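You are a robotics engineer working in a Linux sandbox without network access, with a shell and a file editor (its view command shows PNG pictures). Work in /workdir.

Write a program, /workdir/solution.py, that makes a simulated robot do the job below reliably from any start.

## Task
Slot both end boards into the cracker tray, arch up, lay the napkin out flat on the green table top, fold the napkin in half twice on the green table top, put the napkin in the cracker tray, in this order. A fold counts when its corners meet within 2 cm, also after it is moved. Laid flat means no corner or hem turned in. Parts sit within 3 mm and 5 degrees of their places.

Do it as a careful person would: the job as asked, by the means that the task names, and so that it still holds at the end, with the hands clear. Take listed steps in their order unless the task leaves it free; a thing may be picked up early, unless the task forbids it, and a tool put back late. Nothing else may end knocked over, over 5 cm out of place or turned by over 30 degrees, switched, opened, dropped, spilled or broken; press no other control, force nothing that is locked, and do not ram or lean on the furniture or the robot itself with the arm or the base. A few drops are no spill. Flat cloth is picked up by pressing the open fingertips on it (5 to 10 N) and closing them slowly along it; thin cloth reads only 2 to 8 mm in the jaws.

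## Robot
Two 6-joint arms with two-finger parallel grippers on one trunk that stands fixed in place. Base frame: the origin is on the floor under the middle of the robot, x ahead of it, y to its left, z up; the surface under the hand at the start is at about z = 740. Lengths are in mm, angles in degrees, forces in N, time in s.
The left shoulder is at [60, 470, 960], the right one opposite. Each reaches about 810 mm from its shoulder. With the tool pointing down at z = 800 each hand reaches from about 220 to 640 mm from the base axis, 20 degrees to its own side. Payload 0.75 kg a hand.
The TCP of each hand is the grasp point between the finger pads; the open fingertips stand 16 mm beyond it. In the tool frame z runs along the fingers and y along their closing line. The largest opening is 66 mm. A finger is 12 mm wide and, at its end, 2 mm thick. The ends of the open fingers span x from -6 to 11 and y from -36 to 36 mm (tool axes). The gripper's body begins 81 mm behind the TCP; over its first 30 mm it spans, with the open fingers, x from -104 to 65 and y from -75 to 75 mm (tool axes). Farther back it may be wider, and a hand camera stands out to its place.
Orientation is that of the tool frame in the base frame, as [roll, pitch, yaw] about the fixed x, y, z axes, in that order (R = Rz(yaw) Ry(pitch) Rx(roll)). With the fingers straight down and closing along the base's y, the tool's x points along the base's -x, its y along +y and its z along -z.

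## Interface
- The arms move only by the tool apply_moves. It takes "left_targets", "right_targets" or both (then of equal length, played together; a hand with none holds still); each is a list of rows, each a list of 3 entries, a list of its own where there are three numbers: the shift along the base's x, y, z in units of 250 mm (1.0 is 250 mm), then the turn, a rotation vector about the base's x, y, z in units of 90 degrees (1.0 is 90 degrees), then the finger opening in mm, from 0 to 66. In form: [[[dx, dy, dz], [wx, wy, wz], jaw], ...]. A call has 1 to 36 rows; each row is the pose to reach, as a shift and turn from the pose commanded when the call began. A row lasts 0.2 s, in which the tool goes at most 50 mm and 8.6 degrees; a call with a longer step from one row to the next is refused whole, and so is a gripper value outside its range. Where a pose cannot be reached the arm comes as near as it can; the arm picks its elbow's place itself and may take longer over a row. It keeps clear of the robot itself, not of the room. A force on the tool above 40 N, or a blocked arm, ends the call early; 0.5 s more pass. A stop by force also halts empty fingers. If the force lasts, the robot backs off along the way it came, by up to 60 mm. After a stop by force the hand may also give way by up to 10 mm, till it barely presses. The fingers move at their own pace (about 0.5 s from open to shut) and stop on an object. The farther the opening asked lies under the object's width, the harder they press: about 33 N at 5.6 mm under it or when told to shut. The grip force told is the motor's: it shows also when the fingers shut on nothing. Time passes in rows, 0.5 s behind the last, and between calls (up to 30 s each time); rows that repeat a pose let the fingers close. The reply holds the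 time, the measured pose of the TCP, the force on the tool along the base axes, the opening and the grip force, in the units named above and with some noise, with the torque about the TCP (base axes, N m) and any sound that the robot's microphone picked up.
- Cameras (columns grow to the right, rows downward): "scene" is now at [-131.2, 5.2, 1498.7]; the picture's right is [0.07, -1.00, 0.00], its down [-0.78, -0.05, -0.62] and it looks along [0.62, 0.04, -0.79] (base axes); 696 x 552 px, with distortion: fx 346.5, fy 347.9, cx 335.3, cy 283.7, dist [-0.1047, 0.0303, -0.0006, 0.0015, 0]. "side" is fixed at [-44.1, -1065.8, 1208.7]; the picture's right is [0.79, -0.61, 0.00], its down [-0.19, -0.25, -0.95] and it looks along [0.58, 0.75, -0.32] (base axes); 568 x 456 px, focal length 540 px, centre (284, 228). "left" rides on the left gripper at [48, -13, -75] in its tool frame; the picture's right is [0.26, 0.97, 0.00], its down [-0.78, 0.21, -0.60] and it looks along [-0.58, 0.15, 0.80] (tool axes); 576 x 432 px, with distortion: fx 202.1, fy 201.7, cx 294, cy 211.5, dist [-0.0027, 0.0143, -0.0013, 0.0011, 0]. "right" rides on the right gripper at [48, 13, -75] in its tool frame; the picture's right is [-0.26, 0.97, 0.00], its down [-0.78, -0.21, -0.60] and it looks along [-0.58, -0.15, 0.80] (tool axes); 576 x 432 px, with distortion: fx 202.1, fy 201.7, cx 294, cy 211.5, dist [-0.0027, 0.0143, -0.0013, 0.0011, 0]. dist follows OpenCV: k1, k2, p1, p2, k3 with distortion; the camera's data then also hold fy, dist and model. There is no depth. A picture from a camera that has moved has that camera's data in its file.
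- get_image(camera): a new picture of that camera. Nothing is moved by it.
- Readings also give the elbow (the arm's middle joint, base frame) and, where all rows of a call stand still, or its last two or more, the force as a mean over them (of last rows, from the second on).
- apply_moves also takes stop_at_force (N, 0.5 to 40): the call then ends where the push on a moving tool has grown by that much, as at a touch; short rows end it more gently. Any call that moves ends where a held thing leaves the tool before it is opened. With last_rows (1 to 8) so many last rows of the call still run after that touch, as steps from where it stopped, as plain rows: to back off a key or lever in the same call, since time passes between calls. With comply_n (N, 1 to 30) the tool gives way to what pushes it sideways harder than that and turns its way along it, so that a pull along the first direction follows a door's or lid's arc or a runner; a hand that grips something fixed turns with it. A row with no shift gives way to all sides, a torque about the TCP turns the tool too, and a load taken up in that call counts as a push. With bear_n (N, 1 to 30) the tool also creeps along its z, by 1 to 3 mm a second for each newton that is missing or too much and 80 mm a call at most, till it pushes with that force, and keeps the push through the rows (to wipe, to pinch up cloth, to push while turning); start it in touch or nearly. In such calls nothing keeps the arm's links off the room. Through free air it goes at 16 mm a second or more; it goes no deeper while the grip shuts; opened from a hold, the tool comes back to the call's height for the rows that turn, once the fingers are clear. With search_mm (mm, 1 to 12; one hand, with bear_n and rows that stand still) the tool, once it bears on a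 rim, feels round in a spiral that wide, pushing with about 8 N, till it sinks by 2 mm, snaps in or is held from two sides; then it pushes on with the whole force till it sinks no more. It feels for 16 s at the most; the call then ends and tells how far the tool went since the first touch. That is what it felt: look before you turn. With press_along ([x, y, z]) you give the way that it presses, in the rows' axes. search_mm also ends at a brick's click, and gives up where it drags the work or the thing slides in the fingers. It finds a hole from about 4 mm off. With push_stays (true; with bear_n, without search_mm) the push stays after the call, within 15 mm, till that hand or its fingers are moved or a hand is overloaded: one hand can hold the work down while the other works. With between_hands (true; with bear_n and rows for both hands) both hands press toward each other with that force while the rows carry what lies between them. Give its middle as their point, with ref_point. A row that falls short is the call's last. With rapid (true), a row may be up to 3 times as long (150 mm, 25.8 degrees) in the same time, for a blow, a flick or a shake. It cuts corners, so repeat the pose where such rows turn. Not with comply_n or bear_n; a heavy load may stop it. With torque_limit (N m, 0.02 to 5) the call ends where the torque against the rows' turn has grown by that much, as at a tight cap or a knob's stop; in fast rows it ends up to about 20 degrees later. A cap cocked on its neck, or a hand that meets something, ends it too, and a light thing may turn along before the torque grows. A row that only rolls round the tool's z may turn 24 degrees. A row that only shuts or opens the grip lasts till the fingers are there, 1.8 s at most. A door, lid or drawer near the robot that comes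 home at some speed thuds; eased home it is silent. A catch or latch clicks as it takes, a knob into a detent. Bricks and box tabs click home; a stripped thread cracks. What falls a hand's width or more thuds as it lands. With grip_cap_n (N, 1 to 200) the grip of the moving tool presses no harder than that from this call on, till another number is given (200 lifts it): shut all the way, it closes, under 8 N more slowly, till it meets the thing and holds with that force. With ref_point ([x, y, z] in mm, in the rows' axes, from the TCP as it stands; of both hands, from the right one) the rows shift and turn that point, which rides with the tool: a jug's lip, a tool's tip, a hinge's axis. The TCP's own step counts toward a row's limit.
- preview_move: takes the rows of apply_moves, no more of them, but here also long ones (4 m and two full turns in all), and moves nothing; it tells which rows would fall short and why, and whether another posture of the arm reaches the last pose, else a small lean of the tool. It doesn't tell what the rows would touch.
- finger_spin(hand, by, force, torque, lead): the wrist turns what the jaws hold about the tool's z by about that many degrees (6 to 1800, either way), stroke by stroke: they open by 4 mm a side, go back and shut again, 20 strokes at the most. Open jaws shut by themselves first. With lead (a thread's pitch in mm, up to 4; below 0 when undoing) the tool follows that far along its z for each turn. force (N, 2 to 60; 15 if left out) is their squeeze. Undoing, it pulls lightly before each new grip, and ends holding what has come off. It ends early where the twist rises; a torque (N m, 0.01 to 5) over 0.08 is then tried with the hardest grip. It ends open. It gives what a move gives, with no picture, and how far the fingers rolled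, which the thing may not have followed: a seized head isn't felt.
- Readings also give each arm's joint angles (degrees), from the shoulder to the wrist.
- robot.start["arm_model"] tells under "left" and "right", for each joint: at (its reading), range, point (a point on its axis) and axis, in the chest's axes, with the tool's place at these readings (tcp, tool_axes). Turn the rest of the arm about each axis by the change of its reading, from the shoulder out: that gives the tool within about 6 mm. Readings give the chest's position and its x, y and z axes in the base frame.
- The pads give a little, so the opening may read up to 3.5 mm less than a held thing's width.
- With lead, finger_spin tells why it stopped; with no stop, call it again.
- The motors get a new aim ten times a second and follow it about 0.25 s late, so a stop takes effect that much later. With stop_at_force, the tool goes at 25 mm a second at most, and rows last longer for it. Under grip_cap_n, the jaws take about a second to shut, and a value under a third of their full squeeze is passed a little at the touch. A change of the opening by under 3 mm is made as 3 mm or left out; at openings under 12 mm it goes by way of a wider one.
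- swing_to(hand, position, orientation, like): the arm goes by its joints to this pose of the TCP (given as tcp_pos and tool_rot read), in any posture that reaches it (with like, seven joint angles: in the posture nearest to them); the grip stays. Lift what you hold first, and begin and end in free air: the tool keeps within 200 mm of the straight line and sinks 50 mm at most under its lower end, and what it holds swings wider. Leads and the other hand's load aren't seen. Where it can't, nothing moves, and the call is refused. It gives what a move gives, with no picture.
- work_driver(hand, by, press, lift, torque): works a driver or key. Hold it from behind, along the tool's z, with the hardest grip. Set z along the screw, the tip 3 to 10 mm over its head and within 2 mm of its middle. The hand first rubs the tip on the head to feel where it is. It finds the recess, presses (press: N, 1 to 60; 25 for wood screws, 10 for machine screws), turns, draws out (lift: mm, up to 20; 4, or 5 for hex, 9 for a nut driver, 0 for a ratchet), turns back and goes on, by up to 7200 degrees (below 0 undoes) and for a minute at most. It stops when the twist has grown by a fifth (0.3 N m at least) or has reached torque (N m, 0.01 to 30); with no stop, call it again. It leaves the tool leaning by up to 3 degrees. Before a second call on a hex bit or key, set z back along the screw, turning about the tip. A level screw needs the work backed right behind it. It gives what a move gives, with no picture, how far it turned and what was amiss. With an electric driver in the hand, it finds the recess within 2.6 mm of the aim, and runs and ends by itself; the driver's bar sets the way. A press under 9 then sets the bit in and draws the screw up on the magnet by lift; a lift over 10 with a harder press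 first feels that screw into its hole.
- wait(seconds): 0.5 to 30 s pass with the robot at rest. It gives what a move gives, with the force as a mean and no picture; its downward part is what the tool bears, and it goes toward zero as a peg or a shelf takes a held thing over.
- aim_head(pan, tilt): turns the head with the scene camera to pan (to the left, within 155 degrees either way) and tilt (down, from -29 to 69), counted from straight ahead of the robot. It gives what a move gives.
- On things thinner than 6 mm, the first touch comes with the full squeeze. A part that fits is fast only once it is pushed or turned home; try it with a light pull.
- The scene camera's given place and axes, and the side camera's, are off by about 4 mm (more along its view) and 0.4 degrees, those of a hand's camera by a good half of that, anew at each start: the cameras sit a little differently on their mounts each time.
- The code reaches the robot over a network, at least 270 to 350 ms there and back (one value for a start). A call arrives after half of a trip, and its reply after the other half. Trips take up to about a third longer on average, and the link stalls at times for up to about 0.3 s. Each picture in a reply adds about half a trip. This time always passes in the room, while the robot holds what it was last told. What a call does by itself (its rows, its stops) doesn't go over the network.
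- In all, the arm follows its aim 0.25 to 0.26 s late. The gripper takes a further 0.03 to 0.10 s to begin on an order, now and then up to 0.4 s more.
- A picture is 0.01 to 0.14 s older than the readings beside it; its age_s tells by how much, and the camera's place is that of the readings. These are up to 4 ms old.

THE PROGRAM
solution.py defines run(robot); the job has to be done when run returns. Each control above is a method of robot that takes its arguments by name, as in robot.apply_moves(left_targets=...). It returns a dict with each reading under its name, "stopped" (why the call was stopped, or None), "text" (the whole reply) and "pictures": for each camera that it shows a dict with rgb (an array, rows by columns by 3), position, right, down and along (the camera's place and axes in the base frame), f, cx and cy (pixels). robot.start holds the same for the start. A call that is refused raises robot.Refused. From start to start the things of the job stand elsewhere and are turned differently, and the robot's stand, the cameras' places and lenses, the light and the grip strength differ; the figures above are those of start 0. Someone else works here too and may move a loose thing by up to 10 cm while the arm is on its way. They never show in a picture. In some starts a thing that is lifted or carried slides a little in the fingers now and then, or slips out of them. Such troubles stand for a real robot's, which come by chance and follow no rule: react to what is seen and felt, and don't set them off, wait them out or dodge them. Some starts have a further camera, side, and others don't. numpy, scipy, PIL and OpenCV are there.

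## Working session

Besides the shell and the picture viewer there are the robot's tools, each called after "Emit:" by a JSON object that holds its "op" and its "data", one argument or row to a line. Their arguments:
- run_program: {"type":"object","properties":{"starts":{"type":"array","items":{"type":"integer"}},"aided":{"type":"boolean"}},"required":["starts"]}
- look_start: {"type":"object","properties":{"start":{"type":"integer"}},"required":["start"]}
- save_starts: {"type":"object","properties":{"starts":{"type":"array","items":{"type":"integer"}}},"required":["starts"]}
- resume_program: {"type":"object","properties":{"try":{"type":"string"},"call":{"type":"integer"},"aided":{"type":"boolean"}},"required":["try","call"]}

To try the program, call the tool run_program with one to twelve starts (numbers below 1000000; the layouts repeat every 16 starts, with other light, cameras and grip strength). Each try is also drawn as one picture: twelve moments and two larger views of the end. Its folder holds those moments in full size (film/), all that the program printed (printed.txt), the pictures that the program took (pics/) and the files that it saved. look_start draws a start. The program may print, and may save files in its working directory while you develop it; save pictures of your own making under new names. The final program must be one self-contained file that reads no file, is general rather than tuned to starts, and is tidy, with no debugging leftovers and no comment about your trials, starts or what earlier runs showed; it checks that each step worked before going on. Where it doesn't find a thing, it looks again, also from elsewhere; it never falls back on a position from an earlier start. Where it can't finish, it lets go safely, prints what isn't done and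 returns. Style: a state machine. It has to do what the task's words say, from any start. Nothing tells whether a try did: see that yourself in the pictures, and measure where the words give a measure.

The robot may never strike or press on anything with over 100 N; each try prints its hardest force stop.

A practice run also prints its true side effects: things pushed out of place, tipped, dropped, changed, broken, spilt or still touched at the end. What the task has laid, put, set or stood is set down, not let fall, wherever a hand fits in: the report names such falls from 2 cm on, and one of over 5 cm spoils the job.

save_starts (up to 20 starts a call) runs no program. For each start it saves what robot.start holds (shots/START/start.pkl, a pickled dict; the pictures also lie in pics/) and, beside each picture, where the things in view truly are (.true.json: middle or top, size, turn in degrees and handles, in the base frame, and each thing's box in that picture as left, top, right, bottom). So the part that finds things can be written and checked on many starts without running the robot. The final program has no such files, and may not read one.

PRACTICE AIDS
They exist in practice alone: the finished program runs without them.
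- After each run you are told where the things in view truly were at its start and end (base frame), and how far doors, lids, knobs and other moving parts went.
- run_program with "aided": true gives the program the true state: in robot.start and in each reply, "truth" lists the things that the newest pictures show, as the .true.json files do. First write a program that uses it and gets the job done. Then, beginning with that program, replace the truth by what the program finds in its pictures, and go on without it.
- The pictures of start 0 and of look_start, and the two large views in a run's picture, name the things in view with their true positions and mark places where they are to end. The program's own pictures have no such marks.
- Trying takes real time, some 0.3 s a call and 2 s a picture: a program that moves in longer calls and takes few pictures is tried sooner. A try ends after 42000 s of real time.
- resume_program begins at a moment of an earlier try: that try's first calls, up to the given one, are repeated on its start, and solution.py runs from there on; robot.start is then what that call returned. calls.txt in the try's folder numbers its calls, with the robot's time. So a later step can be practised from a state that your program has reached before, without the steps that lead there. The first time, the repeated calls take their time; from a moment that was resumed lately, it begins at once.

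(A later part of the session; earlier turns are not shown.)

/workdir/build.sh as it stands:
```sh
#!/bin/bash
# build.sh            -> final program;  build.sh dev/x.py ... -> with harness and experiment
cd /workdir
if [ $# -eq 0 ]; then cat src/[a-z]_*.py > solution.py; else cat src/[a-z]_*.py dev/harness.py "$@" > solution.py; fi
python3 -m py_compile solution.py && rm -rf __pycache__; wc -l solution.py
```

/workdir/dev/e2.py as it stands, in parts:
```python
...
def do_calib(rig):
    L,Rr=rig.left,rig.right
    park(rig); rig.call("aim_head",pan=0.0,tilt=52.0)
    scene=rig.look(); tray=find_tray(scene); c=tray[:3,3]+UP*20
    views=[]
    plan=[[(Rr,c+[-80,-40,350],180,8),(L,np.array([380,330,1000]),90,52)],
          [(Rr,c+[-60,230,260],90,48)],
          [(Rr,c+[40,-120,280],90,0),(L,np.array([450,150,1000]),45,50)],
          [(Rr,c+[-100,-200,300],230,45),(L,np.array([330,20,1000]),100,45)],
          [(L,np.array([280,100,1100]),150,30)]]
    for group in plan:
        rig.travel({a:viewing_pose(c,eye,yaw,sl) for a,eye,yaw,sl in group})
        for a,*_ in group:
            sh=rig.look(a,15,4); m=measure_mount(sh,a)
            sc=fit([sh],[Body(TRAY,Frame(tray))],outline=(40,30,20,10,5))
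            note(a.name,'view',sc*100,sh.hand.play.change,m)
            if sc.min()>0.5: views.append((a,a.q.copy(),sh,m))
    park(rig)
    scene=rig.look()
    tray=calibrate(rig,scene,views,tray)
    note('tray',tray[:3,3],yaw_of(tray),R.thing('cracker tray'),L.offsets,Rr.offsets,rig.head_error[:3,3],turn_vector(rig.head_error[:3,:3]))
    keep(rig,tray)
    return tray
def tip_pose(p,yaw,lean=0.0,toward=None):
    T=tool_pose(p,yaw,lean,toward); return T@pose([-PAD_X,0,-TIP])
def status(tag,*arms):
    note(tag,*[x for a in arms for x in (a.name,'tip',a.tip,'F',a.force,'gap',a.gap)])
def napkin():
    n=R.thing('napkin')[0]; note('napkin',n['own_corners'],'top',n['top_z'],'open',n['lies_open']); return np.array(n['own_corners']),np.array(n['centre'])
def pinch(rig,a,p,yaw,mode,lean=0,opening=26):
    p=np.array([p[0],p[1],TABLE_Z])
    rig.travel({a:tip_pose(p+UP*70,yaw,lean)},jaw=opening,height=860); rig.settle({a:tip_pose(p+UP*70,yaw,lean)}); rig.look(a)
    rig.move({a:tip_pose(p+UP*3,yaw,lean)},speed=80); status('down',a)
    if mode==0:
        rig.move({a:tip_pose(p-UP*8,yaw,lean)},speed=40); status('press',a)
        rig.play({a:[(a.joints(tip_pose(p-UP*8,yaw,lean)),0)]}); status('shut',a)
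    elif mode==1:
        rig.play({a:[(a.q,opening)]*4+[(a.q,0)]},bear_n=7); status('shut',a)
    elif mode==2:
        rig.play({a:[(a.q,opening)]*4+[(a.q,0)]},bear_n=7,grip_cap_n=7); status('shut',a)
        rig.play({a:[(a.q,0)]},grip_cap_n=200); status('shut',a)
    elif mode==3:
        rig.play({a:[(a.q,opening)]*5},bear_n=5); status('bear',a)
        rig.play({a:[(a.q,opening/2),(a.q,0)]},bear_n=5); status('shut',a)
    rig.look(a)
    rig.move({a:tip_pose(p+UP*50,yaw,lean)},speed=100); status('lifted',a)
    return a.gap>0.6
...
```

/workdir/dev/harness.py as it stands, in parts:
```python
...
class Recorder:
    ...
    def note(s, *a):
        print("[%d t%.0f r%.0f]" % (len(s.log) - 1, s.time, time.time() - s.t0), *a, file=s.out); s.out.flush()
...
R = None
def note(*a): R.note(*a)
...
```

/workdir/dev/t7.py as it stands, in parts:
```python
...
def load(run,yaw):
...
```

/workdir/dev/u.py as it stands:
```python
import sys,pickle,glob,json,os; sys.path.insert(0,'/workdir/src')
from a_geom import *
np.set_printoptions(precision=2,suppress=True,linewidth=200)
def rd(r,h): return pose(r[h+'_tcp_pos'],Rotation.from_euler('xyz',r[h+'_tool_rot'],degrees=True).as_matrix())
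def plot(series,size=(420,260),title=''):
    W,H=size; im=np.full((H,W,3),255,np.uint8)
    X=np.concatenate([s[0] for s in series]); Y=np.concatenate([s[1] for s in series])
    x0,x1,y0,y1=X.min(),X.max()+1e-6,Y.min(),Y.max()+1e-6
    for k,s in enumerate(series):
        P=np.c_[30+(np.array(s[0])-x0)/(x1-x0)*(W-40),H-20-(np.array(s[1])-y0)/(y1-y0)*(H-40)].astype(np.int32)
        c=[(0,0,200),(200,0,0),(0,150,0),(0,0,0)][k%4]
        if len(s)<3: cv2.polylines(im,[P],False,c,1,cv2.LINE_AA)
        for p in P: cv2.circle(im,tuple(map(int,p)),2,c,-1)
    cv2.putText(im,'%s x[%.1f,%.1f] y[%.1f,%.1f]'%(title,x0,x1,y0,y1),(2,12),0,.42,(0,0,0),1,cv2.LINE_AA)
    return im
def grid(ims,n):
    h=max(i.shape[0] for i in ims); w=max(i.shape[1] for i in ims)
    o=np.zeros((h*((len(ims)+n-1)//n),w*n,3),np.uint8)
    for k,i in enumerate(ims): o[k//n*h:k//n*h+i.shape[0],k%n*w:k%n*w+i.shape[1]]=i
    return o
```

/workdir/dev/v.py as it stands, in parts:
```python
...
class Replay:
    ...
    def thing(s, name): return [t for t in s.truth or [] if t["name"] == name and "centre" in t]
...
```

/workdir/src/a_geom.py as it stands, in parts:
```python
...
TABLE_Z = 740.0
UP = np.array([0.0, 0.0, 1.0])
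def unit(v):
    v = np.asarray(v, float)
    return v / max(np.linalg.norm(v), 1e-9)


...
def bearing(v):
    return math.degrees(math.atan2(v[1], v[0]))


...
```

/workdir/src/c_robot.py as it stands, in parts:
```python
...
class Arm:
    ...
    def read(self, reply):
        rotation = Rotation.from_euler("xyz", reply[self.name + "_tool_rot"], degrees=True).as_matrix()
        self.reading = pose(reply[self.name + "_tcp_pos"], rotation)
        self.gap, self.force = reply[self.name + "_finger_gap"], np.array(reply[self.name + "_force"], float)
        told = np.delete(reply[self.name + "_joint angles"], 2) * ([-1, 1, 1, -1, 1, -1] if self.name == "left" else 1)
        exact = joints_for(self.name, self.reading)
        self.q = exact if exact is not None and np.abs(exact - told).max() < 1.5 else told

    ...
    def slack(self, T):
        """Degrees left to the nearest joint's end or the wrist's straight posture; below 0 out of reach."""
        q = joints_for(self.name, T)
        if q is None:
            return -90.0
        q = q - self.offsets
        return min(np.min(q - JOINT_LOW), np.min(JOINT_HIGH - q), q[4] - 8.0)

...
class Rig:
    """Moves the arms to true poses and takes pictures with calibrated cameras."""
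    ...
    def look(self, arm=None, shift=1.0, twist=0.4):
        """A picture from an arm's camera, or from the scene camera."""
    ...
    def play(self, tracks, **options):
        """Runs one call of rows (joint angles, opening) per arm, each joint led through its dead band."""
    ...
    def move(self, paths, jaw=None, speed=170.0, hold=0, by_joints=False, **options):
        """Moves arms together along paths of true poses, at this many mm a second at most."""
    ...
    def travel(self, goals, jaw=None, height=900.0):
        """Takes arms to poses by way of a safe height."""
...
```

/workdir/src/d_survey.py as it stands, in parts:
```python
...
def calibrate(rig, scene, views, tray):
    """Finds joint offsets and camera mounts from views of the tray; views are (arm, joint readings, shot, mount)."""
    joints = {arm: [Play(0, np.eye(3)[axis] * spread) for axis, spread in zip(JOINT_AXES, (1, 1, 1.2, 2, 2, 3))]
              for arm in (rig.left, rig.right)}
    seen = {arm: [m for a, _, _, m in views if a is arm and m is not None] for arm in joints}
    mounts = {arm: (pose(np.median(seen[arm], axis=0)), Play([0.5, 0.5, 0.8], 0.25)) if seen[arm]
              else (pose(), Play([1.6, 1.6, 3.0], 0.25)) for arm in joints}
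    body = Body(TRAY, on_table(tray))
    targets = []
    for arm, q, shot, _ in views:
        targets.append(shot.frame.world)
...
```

Emit:
{"op": "run_program", "data": {
  "starts": [0,3,5,9],
  "aided": true
}}

```text
start 0: the program ran to its end; ended at 55 s after 27 calls; force stops 1, the hardest at 45 N; side effects: none; picture: runs/005_start0/film.png
truly, at the start (base frame, mm): cracker tray middle [418.0, -350.0, 761.0], turned -8.0 degrees; end board middle [612.0, -293.0, 775.0], turned -100.0 degrees; end board middle [655.0, -301.0, 775.0], turned -100.0 degrees; napkin middle [425.0, 376.0, 759.0], its own corners [[376.0, 390.0, 740.0], [350.0, 308.0, 741.0], [526.0, 376.0, 741.0], [437.0, 501.0, 741.0]], 28% lying open; green table top top [595.0, 40.0, 740.0], turned -90.0 degrees; cracker tray top [418.0, -350.0, 748.0], turned -8.0 degrees; pineapple pulp bundle middle [365.0, -740.0, 763.0], turned -90.0 degrees; small saucer middle [365.0, -740.0, 748.0], turned -90.0 degrees; juice glass middle [345.0, -855.0, 765.0], turned -90.0 degrees; wooden piston middle [400.0, -635.0, 763.0], turned -90.0 degrees; perforated sleeve middle [535.0, -665.0, 775.0], turned -90.0 degrees; juice pan middle [519.0, -815.0, 753.0], turned -90.0 degrees; press frame middle [472.0, -1040.0, 858.0], turned -90.0 degrees
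truly, at the end (base frame, mm): cracker tray middle [418.0, -350.0, 761.0], turned -8.0 degrees; end board middle [612.0, -293.0, 775.0], turned -100.0 degrees; end board middle [655.0, -301.0, 775.0], turned -100.0 degrees; napkin middle [432.0, 372.0, 758.0], its own corners [[374.0, 382.0, 741.0], [371.0, 293.0, 741.0], [527.0, 376.0, 741.0], [437.0, 501.0, 741.0]], 29% lying open; green table top top [595.0, 40.0, 740.0], turned -90.0 degrees; cracker tray top [418.0, -350.0, 748.0], turned -8.0 degrees; wooden piston middle [400.0, -635.0, 763.0], turned -90.0 degrees; pineapple pulp bundle middle [365.0, -740.0, 763.0], turned -90.0 degrees; small saucer middle [365.0, -740.0, 748.0], turned -90.0 degrees; perforated sleeve middle [535.0, -665.0, 775.0], turned -90.0 degrees; leaflet middle [762.0, 117.0, 873.0], turned -90.0 degrees
calls 27 sim 55 real 199

start 3: the program ran to its end; ended at 57 s after 26 calls; force stops 0; side effects: none; picture: runs/005_start3/film.png
truly, at the start (base frame, mm): cracker tray middle [424.0, -257.0, 761.0], turned -95.0 degrees; end board middle [646.0, -157.0, 775.0], turned -86.0 degrees; end board middle [690.0, -154.0, 775.0], turned -86.0 degrees; napkin middle [503.0, 403.0, 756.0], its own corners [[456.0, 439.0, 740.0], [428.0, 330.0, 741.0], [617.0, 362.0, 741.0], [582.0, 530.0, 741.0]], 32% lying open; green table top top [595.0, 90.0, 740.0], turned -90.0 degrees; cracker tray top [424.0, -257.0, 748.0], turned -95.0 degrees; pineapple pulp bundle middle [365.0, -690.0, 763.0], turned -90.0 degrees; juice glass middle [345.0, -805.0, 765.0], turned -90.0 degrees; small saucer middle [365.0, -690.0, 748.0], turned -90.0 degrees; juice pan middle [519.0, -765.0, 753.0], turned -90.0 degrees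; perforated sleeve middle [535.0, -615.0, 775.0], turned -90.0 degrees; wooden piston middle [400.0, -585.0, 763.0], turned -90.0 degrees; press frame middle [472.0, -990.0, 858.0], turned -90.0 degrees
truly, at the end (base frame, mm): cracker tray middle [424.0, -257.0, 761.0], turned -95.0 degrees; end board middle [646.0, -157.0, 775.0], turned -86.0 degrees; end board middle [690.0, -154.0, 775.0], turned -86.0 degrees; napkin middle [503.0, 402.0, 756.0], its own corners [[455.0, 438.0, 740.0], [437.0, 323.0, 741.0], [617.0, 362.0, 741.0], [582.0, 530.0, 741.0]], 32% lying open; green table top top [595.0, 90.0, 740.0], turned -90.0 degrees; cracker tray top [424.0, -257.0, 748.0], turned -95.0 degrees; wooden piston middle [400.0, -585.0, 763.0], turned -90.0 degrees; pineapple pulp bundle middle [365.0, -690.0, 763.0], turned -90.0 degrees; small saucer middle [365.0, -690.0, 748.0], turned -90.0 degrees; perforated sleeve middle [535.0, -615.0, 775.0], turned -90.0 degrees; juice glass middle [345.0, -805.0, 765.0], turned -90.0 degrees; leaflet middle [836.0, 146.0, 873.0], turned -87.0 degrees
calls 26 sim 57 real 220

start 5: the program ran to its end; ended at 54 s after 27 calls; force stops 0; side effects: none; picture: runs/005_start5/film.png
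truly, at the start (base frame, mm): cracker tray middle [412.0, -325.0, 761.0], turned -97.0 degrees; end board middle [634.0, -233.0, 775.0], turned -101.0 degrees; end board middle [677.0, -242.0, 775.0], turned -101.0 degrees; napkin middle [461.0, 363.0, 758.0], its own corners [[439.0, 423.0, 741.0], [358.0, 369.0, 744.0], [551.0, 301.0, 741.0], [537.0, 446.0, 741.0]], 24% lying open; green table top top [595.0, 40.0, 740.0], turned -90.0 degrees; cracker tray top [412.0, -325.0, 748.0], turned -97.0 degrees; pineapple pulp bundle middle [365.0, -740.0, 763.0], turned -90.0 degrees; small saucer middle [365.0, -740.0, 748.0], turned -90.0 degrees; wooden piston middle [400.0, -635.0, 763.0], turned -90.0 degrees; juice glass middle [345.0, -855.0, 765.0], turned -90.0 degrees; perforated sleeve middle [535.0, -665.0, 775.0], turned -90.0 degrees; juice pan middle [519.0, -815.0, 753.0], turned -90.0 degrees; press frame middle [472.0, -1040.0, 858.0], turned -90.0 degrees
truly, at the end (base frame, mm): cracker tray middle [412.0, -325.0, 761.0], turned -97.0 degrees; end board middle [634.0, -233.0, 775.0], turned -101.0 degrees; end board middle [677.0, -242.0, 775.0], turned -101.0 degrees; napkin middle [461.0, 361.0, 758.0], its own corners [[438.0, 425.0, 741.0], [359.0, 357.0, 741.0], [551.0, 301.0, 741.0], [537.0, 446.0, 742.0]], 24% lying open; green table top top [595.0, 40.0, 740.0], turned -90.0 degrees; cracker tray top [412.0, -325.0, 748.0], turned -97.0 degrees; wooden piston middle [400.0, -635.0, 763.0], turned -90.0 degrees; pineapple pulp bundle middle [365.0, -740.0, 763.0], turned -90.0 degrees; small saucer middle [365.0, -740.0, 748.0], turned -90.0 degrees; perforated sleeve middle [535.0, -665.0, 775.0], turned -90.0 degrees; leaflet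 middle [747.0, 118.0, 873.0], turned -87.0 degrees
calls 27 sim 54 real 225

start 9: the program ran to its end; ended at 59 s after 27 calls; force stops 0; side effects: none; picture: runs/005_start9/film.png
truly, at the start (base frame, mm): cracker tray middle [362.0, -301.0, 761.0], turned -89.0 degrees; end board middle [583.0, -216.0, 775.0], turned -77.0 degrees; end board middle [626.0, -206.0, 775.0], turned -77.0 degrees; napkin middle [403.0, 327.0, 756.0], its own corners [[345.0, 357.0, 740.0], [303.0, 263.0, 741.0], [500.0, 318.0, 741.0], [441.0, 462.0, 741.0]], 33% lying open; green table top top [545.0, 40.0, 740.0], turned -90.0 degrees; cracker tray top [362.0, -301.0, 748.0], turned -89.0 degrees; pineapple pulp bundle middle [315.0, -740.0, 763.0], turned -90.0 degrees; small saucer middle [315.0, -740.0, 748.0], turned -90.0 degrees; wooden piston middle [350.0, -635.0, 763.0], turned -90.0 degrees; juice glass middle [295.0, -855.0, 765.0], turned -90.0 degrees; perforated sleeve middle [485.0, -665.0, 775.0], turned -90.0 degrees; juice pan middle [469.0, -815.0, 753.0], turned -90.0 degrees; press frame middle [422.0, -1040.0, 858.0], turned -90.0 degrees
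truly, at the end (base frame, mm): cracker tray middle [362.0, -301.0, 761.0], turned -89.0 degrees; end board middle [583.0, -216.0, 775.0], turned -77.0 degrees; end board middle [626.0, -206.0, 775.0], turned -77.0 degrees; napkin middle [405.0, 325.0, 756.0], its own corners [[343.0, 357.0, 741.0], [308.0, 254.0, 741.0], [501.0, 318.0, 741.0], [441.0, 462.0, 741.0]], 33% lying open; green table top top [545.0, 40.0, 740.0], turned -90.0 degrees; cracker tray top [362.0, -301.0, 748.0], turned -89.0 degrees; wooden piston middle [350.0, -635.0, 763.0], turned -90.0 degrees; pineapple pulp bundle middle [315.0, -740.0, 763.0], turned -90.0 degrees; perforated sleeve middle [485.0, -665.0, 775.0], turned -90.0 degrees; small saucer middle [315.0, -740.0, 748.0], turned -90.0 degrees
calls 27 sim 58 real 265
```

```bash
cd /workdir; for s in 0 3 5 9; do echo == $s; cut -c1-330 runs/005_start$s/dev.txt; done
```

```text
== 0
[5 t11 r31] right view [[92.2]] [-2.9  2.9  0.7 -1.  -0.9  0.4] [3.6 0.2 3.2]
[6 t11 r34] left view [[83.]] [-4.9  0.7 -2.9 -0.1  0.2 -4.2] [-0.9  2.9  2.4]
[8 t17 r49] right view [[83.9]] [-3.9  0.7  2.  -0.7  0.6  0.5] [3.6 0.8 3.3]
[10 t22 r62] right view [[94.8]] [-6.9  2.4  1.2 -1.3  0.4  0.4] [3.8 1.  3.8]
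[11 t22 r65] left view [[89.1]] [-7.4  0.5 -1.1 -0.1  0.  -4.3] [-1.7  3.1  2.6]
[13 t29 r82] right view [[86.7]] [-1.9  3.4  2.8  0.  -1.3  0.2] [3.4 0.6 3. ]
[14 t29 r85] left view [[88.6]] [-5.7 -1.4 -0.1 -0.3  0.  -4.3] [-0.7  2.3  2.5]
[16 t34 r96] left view [[91.3]] [-4.1 -1.9 -0.9 -0.4  0.2 -4.4] [0.  2.5 2.5]
[18 t39 r112] tray [ 419.6 -349.3  740. ] 171.84790445952783 [{'name': 'cracker tray', 'centre': [418.0, -350.0, 761.0], 'size': [250.0, 256.0, 42.0], 'yaw': -8.0, 'tilt': 0, 'foot_top_z': [740.0, 782.0]}] [ 0.  -0.1 -0.1  0.2  0.1 -4.6] [-0.2 -0.2  0.1  0.7 -0.9 -0.2] [-0.5 -2.9  2.5] [-0.1 -0.1 -0.2]
[18 t39 r112] kept state
[18 t39 r112] napkin [[376.0, 390.0, 740.0], [350.0, 308.0, 741.0], [526.0, 376.0, 741.0], [437.0, 501.0, 741.0]] top 803.0 open 0.28
[23 t50 r140] down left tip [363.8 324.9 743.6] F [ 0.4 -0.1  3.1] gap 26.0
[24 t52 r160] press left tip [369.3 321.7 742.8] F [-9.8  5.7 29.2] gap 26.8
[25 t53 r178]   stopped: stopped in row 1 (left hand): the force on the tool passed its limit at 45 N (the readings are from after the stop); the commanded pose is now the measured one
[25 t53 r178] shut left tip [373.2 320.5 743.2] F [0.2 0.  4.8] gap 0.2
[27 t55 r199] lifted left tip [364.3 324.5 793.7] F [ 0.9  0.7 -2.8] gap 0.0
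== 3
[5 t10 r26] right view [[93.7]] [-5.   3.   0.9  0.  -0.1  0.8] [ 2.6 -2.4 -0.6]
[6 t10 r30] left view [[72.2]] [-5.5  6.8 -5.6 -3.4 -0.3 -1. ] [ 0.2 -2.2 -0.6]
[8 t16 r44] right view [[85.4]] [-1.1 12.6  0.2  0.3 -0.   1. ] [ 1.8 -2.2 -0.4]
[10 t21 r57] right view [[95.9]] [ 1.4  7.7 -0.9 -0.2  0.2  0.6] [ 2.3 -2.7 -0.5]
[11 t21 r60] left view [[83.4]] [-3.1  4.9 -0.2 -2.8 -1.5 -0.8] [-1.  -3.2 -0.5]
[13 t28 r80] right view [[92.1]] [-4.3 -0.8 -3.4 -0.4  0.2  0.8] [ 2.9 -1.9 -0.5]
[14 t28 r83] left view [[89.2]] [-6.8 -1.   4.2 -1.  -2.7 -0.7] [ 0.3 -3.2 -0.2]
[16 t33 r92] left view [[87.9]] [-6.3 -4.1  2.2  0.  -2.8 -0.9] [ 0.3 -1.8 -0.4]
[18 t38 r109] tray [ 425.4 -262.4  740. ] 84.56970840920904 [{'name': 'cracker tray', 'centre': [424.0, -257.0, 761.0], 'size': [250.0, 256.0, 42.0], 'yaw': -95.0, 'tilt': 0, 'foot_top_z': [740.0, 782.0]}] [-0.6  0.5 -0.2 -0.2 -3.1 -0.9] [-0.9 -0.2  0.1  0.2  0.3  0.5] [-0.3 -0.1 -4.3] [-0.2  0.3  0.3]
[18 t38 r109] kept state
[18 t38 r109] napkin [[456.0, 439.0, 740.0], [428.0, 330.0, 741.0], [617.0, 362.0, 741.0], [582.0, 530.0, 741.0]] top 795.0 open 0.32
[23 t48 r135] down left tip [442.5 346.1 743. ] F [ 1.2 -1.1  0.9] gap 25.9
[24 t55 r200] shut left tip [443.  347.  739.1] F [-1.3 -0.3  8.7] gap 0.0
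[26 t57 r220] lifted left tip [439.6 345.2 782.2] F [-1.5  1.2 -2.5] gap 0.0
== 5
[5 t11 r29] right view [[94.9]] [-7.  -3.5  1.3  1.9 -1.2  3.8] [0.2 2.4 2.9]
[6 t11 r32] left view [[70.2]] [-7.5 -0.8 -8.5 -0.1  1.   2.1] [-1.1 -1.1 -1.3]
[8 t16 r47] right view [[90.6]] [-3.7  3.5 -1.7 -2.1 -0.6  3.3] [-0.6  1.8  3.7]
[10 t21 r59] right view [[96.8]] [-7.4 -2.8  2.4 -0.4 -2.7  3.9] [-0.2  2.3  3.4]
[11 t21 r62] left view [[70.8]] [-0.1 -3.3  2.2 -0.2  0.2  1.8] [-1.8 -1.7 -1.6]
[13 t28 r81] right view [[92.4]] [-2.8 -5.2 -1.2  1.8  2.1  4.2] [-0.2  2.2  3.9]
[14 t28 r84] left view [[73.7]] [-0.4  1.2  0.8  0.2  0.4  2.3] [-0.7 -1.1 -0.9]
[16 t33 r94] left view [[67.8]] [-2.  -1.5 -2.2 -0.   0.3  2.2] [-0.7 -0.2 -1.1]
[18 t38 r110] tray [ 413.  -326.9  740. ] 83.16661586812947 [{'name': 'cracker tray', 'centre': [412.0, -325.0, 761.0], 'size': [250.0, 256.0, 42.0], 'yaw': -97.0, 'tilt': 0, 'foot_top_z': [740.0, 782.0]}] [ 0.   0.5 -0.8 -0.1  0.5  2.1] [ 0.9 -0.2  0.1 -2.5 -0.4  5.2] [ 0.3  0.6 -0.8] [-0. -0.  0.]
[18 t38 r110] kept state
[18 t38 r110] napkin [[439.0, 423.0, 741.0], [358.0, 369.0, 744.0], [551.0, 301.0, 741.0], [537.0, 446.0, 741.0]] top 797.0 open 0.24
[23 t48 r138] down left tip [379.1 368.1 741.6] F [ 0.5 -0.2  1.8] gap 26.0
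[24 t51 r181] shut left tip [381.  369.  740.8] F [-0.2  1.   7.9] gap 0.0
[25 t52 r198] shut left tip [381.  369.  740.8] F [-0.9  1.3  8.4] gap 0.0
[27 t54 r225] lifted left tip [378.7 367.2 787. ] F [-0.4  1.1 -2.3] gap 0.0
== 9
[5 t11 r33] right view [[93.5]] [-1.3 -2.   3.5  6.6 -3.6 -2.6] [ 1.  -3.3  1.8]
[6 t11 r36] left view [[80.2]] [ 4.9 -3.7 -0.9  2.  -1.1  0. ] [0.8 0.5 3.3]
[8 t17 r51] right view [[83.4]] [ 7.9  2.2  2.6 -5.9 -3.6 -4.8] [ 0.6 -2.7  1.7]
[10 t22 r63] right view [[97.1]] [-6.6 -8.1 10.8  1.9 -8.  -2.3] [ 0.9 -2.7  2. ]
[11 t22 r65] left view [[81.9]] [ 4.3 -5.1  1.6  2.3 -0.  -0.1] [-0.2  0.6  4. ]
[13 t29 r82] right view [[92.]] [ 7.4 -3.2  0.4  5.9  6.3 -1.2] [ 1.2 -2.8  2.3]
[14 t29 r85] left view [[76.]] [8.4 0.7 1.9 1.8 1.9 0.5] [0.4 0.4 3.9]
[16 t33 r94] left view [[70.8]] [ 3.9  4.3 -1.3  0.6  2.1  0.2] [1.2 1.1 3.7]
[18 t39 r108] tray [ 360.  -303.9  740. ] 91.67168618889657 [{'name': 'cracker tray', 'centre': [362.0, -301.0, 761.0], 'size': [250.0, 256.0, 42.0], 'yaw': -89.0, 'tilt': 0, 'foot_top_z': [740.0, 782.0]}] [ 0.6  0.5 -0.7 -1.2  2.3  0.8] [ 2.9 -0.   0.2 -7.7 -0.2  1.9] [ 2.5 -0.1 -3.7] [ 0.1  0.1 -0.2]
[18 t39 r108] kept state
[18 t39 r108] napkin [[345.0, 357.0, 740.0], [303.0, 263.0, 741.0], [500.0, 318.0, 741.0], [441.0, 462.0, 741.0]] top 793.0 open 0.33
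[23 t48 r137] down left tip [321.  275.  744.7] F [ 1.8 -0.5  2.8] gap 25.8
[24 t50 r156] bear left tip [320.8 275.1 740.9] F [-1.9  0.6 10.7] gap 26.2
[25 t57 r242] shut left tip [320.9 276.6 741.3] F [-0.6  0.9  7.8] gap 0.7
[27 t58 r265] lifted left tip [319.9 276.2 785.8] F [-0.5  0.4 -3.3] gap 0.3
```

```bash
cd /workdir; python3 -c "
import sys
sys.path.insert(0,'dev')
from u import *
ims=[]
for s in (0,3,5,9):
    fs=sorted(glob.glob(f'runs/005_start{s}/pics/*_left.png'))[-2:]
    ims.append(cv2.resize(cv2.imread(fs[0])[0:260,150:450],None,fx=1.3,fy=1.3))
    ims.append(cv2.resize(cv2.imread(fs[1])[70:200,225:375],None,fx=2.6,fy=2.6,interpolation=cv2.INTER_CUBIC))
cv2.imwrite('v/a.png',grid(ims,4))"; python3 - <<'EOF'
import pickle
for s in (3,9):
    L=pickle.load(open(f'/workdir/runs/005_start{s}/log.pkl','rb'))
    print(L[24][2]['text'][:700]); print()
EOF
```

```text
time: 55.2
left_tcp_pos: [436.9, 357.7, 757.8]
left_tool_rot: [177.7, -1.1, -135.9]
left_force: [-1.3, -0.3, 8.7]
left_mean force: [-1.38, 0.58, 8.67]
left_ft_torque: [0.01, -0.08, 0.0]
left_finger_gap: 0.0
left_grasp_force: 13.2
left_joint angles: [16.7, 31.4, 0.0, 107.9, -0.2, 43.2, 60.8]
left_elbow: [259.1, 410.9, 1185.1]
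right_tcp_pos: [269.0, -518.3, 1081.1]
right_tool_rot: [-179.8, -0.4, -179.6]
right_force: [2.0, -0.6, 1.6]
right_mean force: [1.72, -0.13, 0.89]
right_ft_torque: [0.03, -0.02, 0.06]
right_finger_gap: 66.1
right_grasp_force: 0.0
right_joint angles: [-12.8, -27.0, 0.0, 111.9, -0.3, 95.5, -13.2]
right_elbow: [-21.0, -452.0, 1253.9]
left joints allow a turn about the tool's

time: 50.1
left_tcp_pos: [327.4, 273.6, 758.4]
left_tool_rot: [-177.9, 1.4, -147.7]
left_force: [-1.9, 0.6, 10.7]
left_mean force: [-0.63, 0.18, 7.19]
left_ft_torque: [0.17, 0.1, -0.02]
left_finger_gap: 26.2
left_grasp_force: 1.2
left_joint angles: [36.6, 22.2, 0.0, 126.7, -1.0, 28.6, 69.8]
left_elbow: [195.0, 369.1, 1215.1]
right_tcp_pos: [270.6, -518.0, 1082.6]
right_tool_rot: [180.0, 0.2, -179.5]
right_force: [0.7, 0.1, -2.1]
right_mean force: [0.61, -0.1, -0.88]
right_ft_torque: [-0.03, 0.01, 0.04]
right_finger_gap: 66.0
right_grasp_force: 0.1
right_joint angles: [-12.9, -27.0, 0.0, 111.7, 0.0, 95.2, -13.5]
right_elbow: [-21.0, -451.0, 1254.0]
left joints allow a turn about the tool's z 
```

View /workdir/v/a.png

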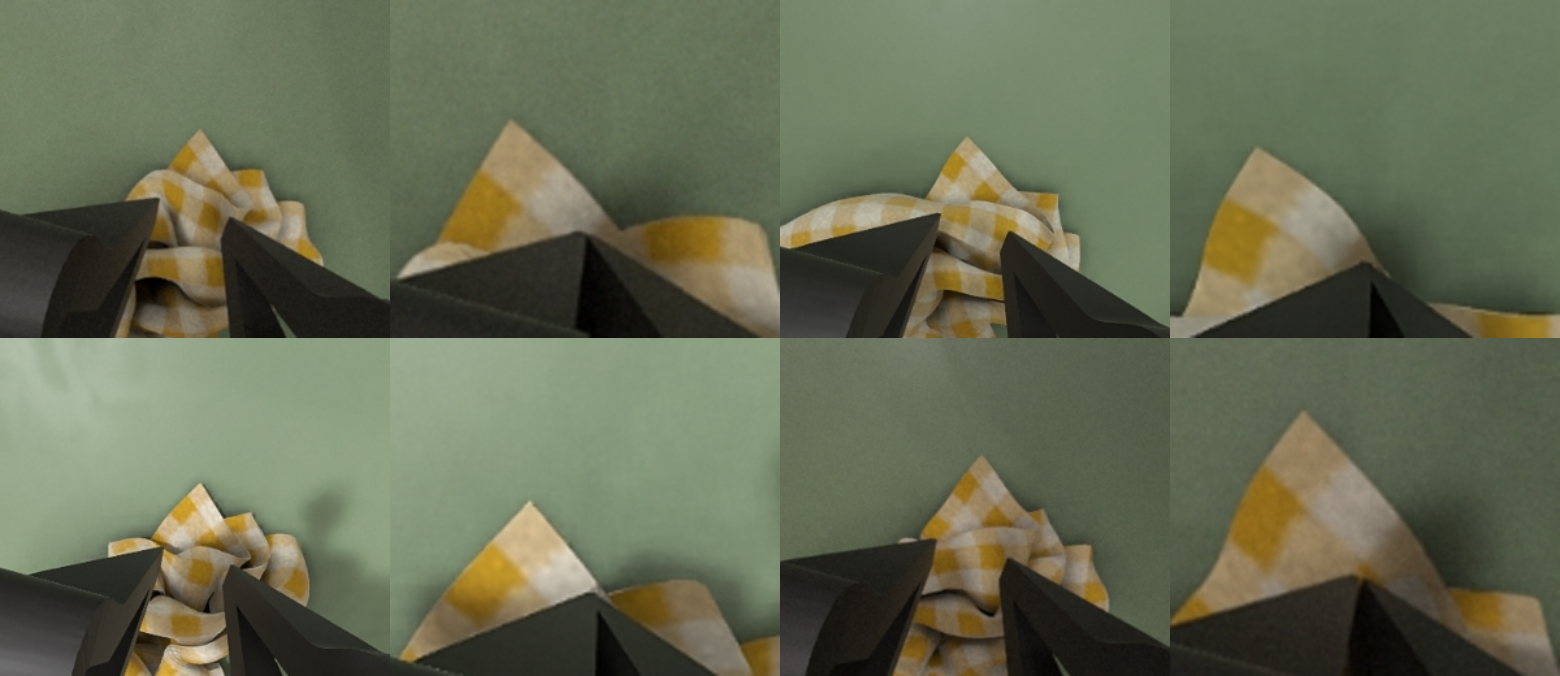

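```bash
cd /workdir; sed -i 's/zip(JOINT_AXES, (1, 1, 1.2, 2, 2, 3))/zip(JOINT_AXES, (1.2, 0.6, 0.6, 3, 2, 3))/' src/d_survey.py
python3 - <<'EOF'
s=open('/workdir/dev/e2.py').read()
s=s[:s.index('def pinch(')]
s=s.replace("""          [(Rr,c+[-100,-200,300],230,45),(L,np.array([330,20,1000]),100,45)],
          [(L,np.array([280,100,1100]),150,30)]]""","""          [(Rr,c+[-100,-200,300],230,45),(L,np.array([330,20,1000]),100,45)]]""")
s=s.replace("rig.look(a,15,4)","rig.look(a,15,5)")
import json
T={}
for k in range(16):
    t=json.load(open(f'/workdir/shots/{k}/pics/000_scene.true.json'))['things'][0]['centre']; T[(t[0],t[1])]=k
s+="LAYOUT=%r\ndef layout():\n    c=R.thing('cracker tray')[0]['centre']; return LAYOUT[min(LAYOUT,key=lambda k:abs(k[0]-c[0])+abs(k[1]-c[1]))]\n"%T
open('/workdir/dev/common.py','w').write(s)
EOF
cat > dev/e3.py <<'EOF'
def pinch(rig,a,p,yaw,opening,lean=0,steps=1,force=7,top=3):
    p=np.array([p[0],p[1],TABLE_Z])
    if a.slack(tip_pose(p,yaw))<a.slack(tip_pose(p,yaw+180)) and a.slack(tip_pose(p,yaw))<25: yaw+=180
    rig.travel({a:tip_pose(p+UP*70,yaw,lean)},jaw=opening,height=850)
    rig.move({a:tip_pose(p+UP*top,yaw,lean)},speed=80)
    rig.play({a:[(a.q,opening)]*3},bear_n=force); status('bear',a); rig.look(a); t=R.time
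    rig.play({a:[(a.q,opening*(1-(k+1)/steps)) for k in range(steps)]},bear_n=force); status('shut %.1fs'%(R.time-t),a)
    rig.look(a)
    rig.move({a:tip_pose(p+UP*50,yaw,lean)},speed=100); status('lifted',a); rig.look(a); napkin()
    return p,yaw
def experiment(R):
    rig=Rig(R); L,Rr=rig.left,rig.right
    n=layout()
    do_calib(rig)
    V={0:[(40,30,0,1),(66,30,0,1)],3:[(50,35,0,1),(40,12,90,1)],5:[(66,42,0,1),(40,25,0,1)],9:[(40,28,90,1),(50,20,0,1)],
       4:[(40,12,90,1),(40,28,90,1)],6:[(50,35,0,5),(30,5,90,1)],10:[(40,25,45,1),(50,25,45,1)],11:[(56,36,90,1),(50,30,0,1)]}[n]
    for k,(opening,inset,ang,steps) in zip((3,1),V):
        C,mid=napkin()
        d=unit((mid-C[k])*[1,1,0]); p=C[k]+d*inset
        note('TRIAL',k,opening,inset,ang,steps)
        p,yaw=pinch(rig,L,p,bearing(-d)+ang,opening,steps=steps)
        if k==3:
            rig.move({L:tip_pose(p+UP*4,yaw)},speed=100); rig.move({L:tip_pose(p+UP*6,yaw)},jaw=30,hold=2); rig.move({L:tip_pose(p+UP*60,yaw)})
EOF
./build.sh dev/common.py dev/e3.py
```

```text
902 solution.py
```

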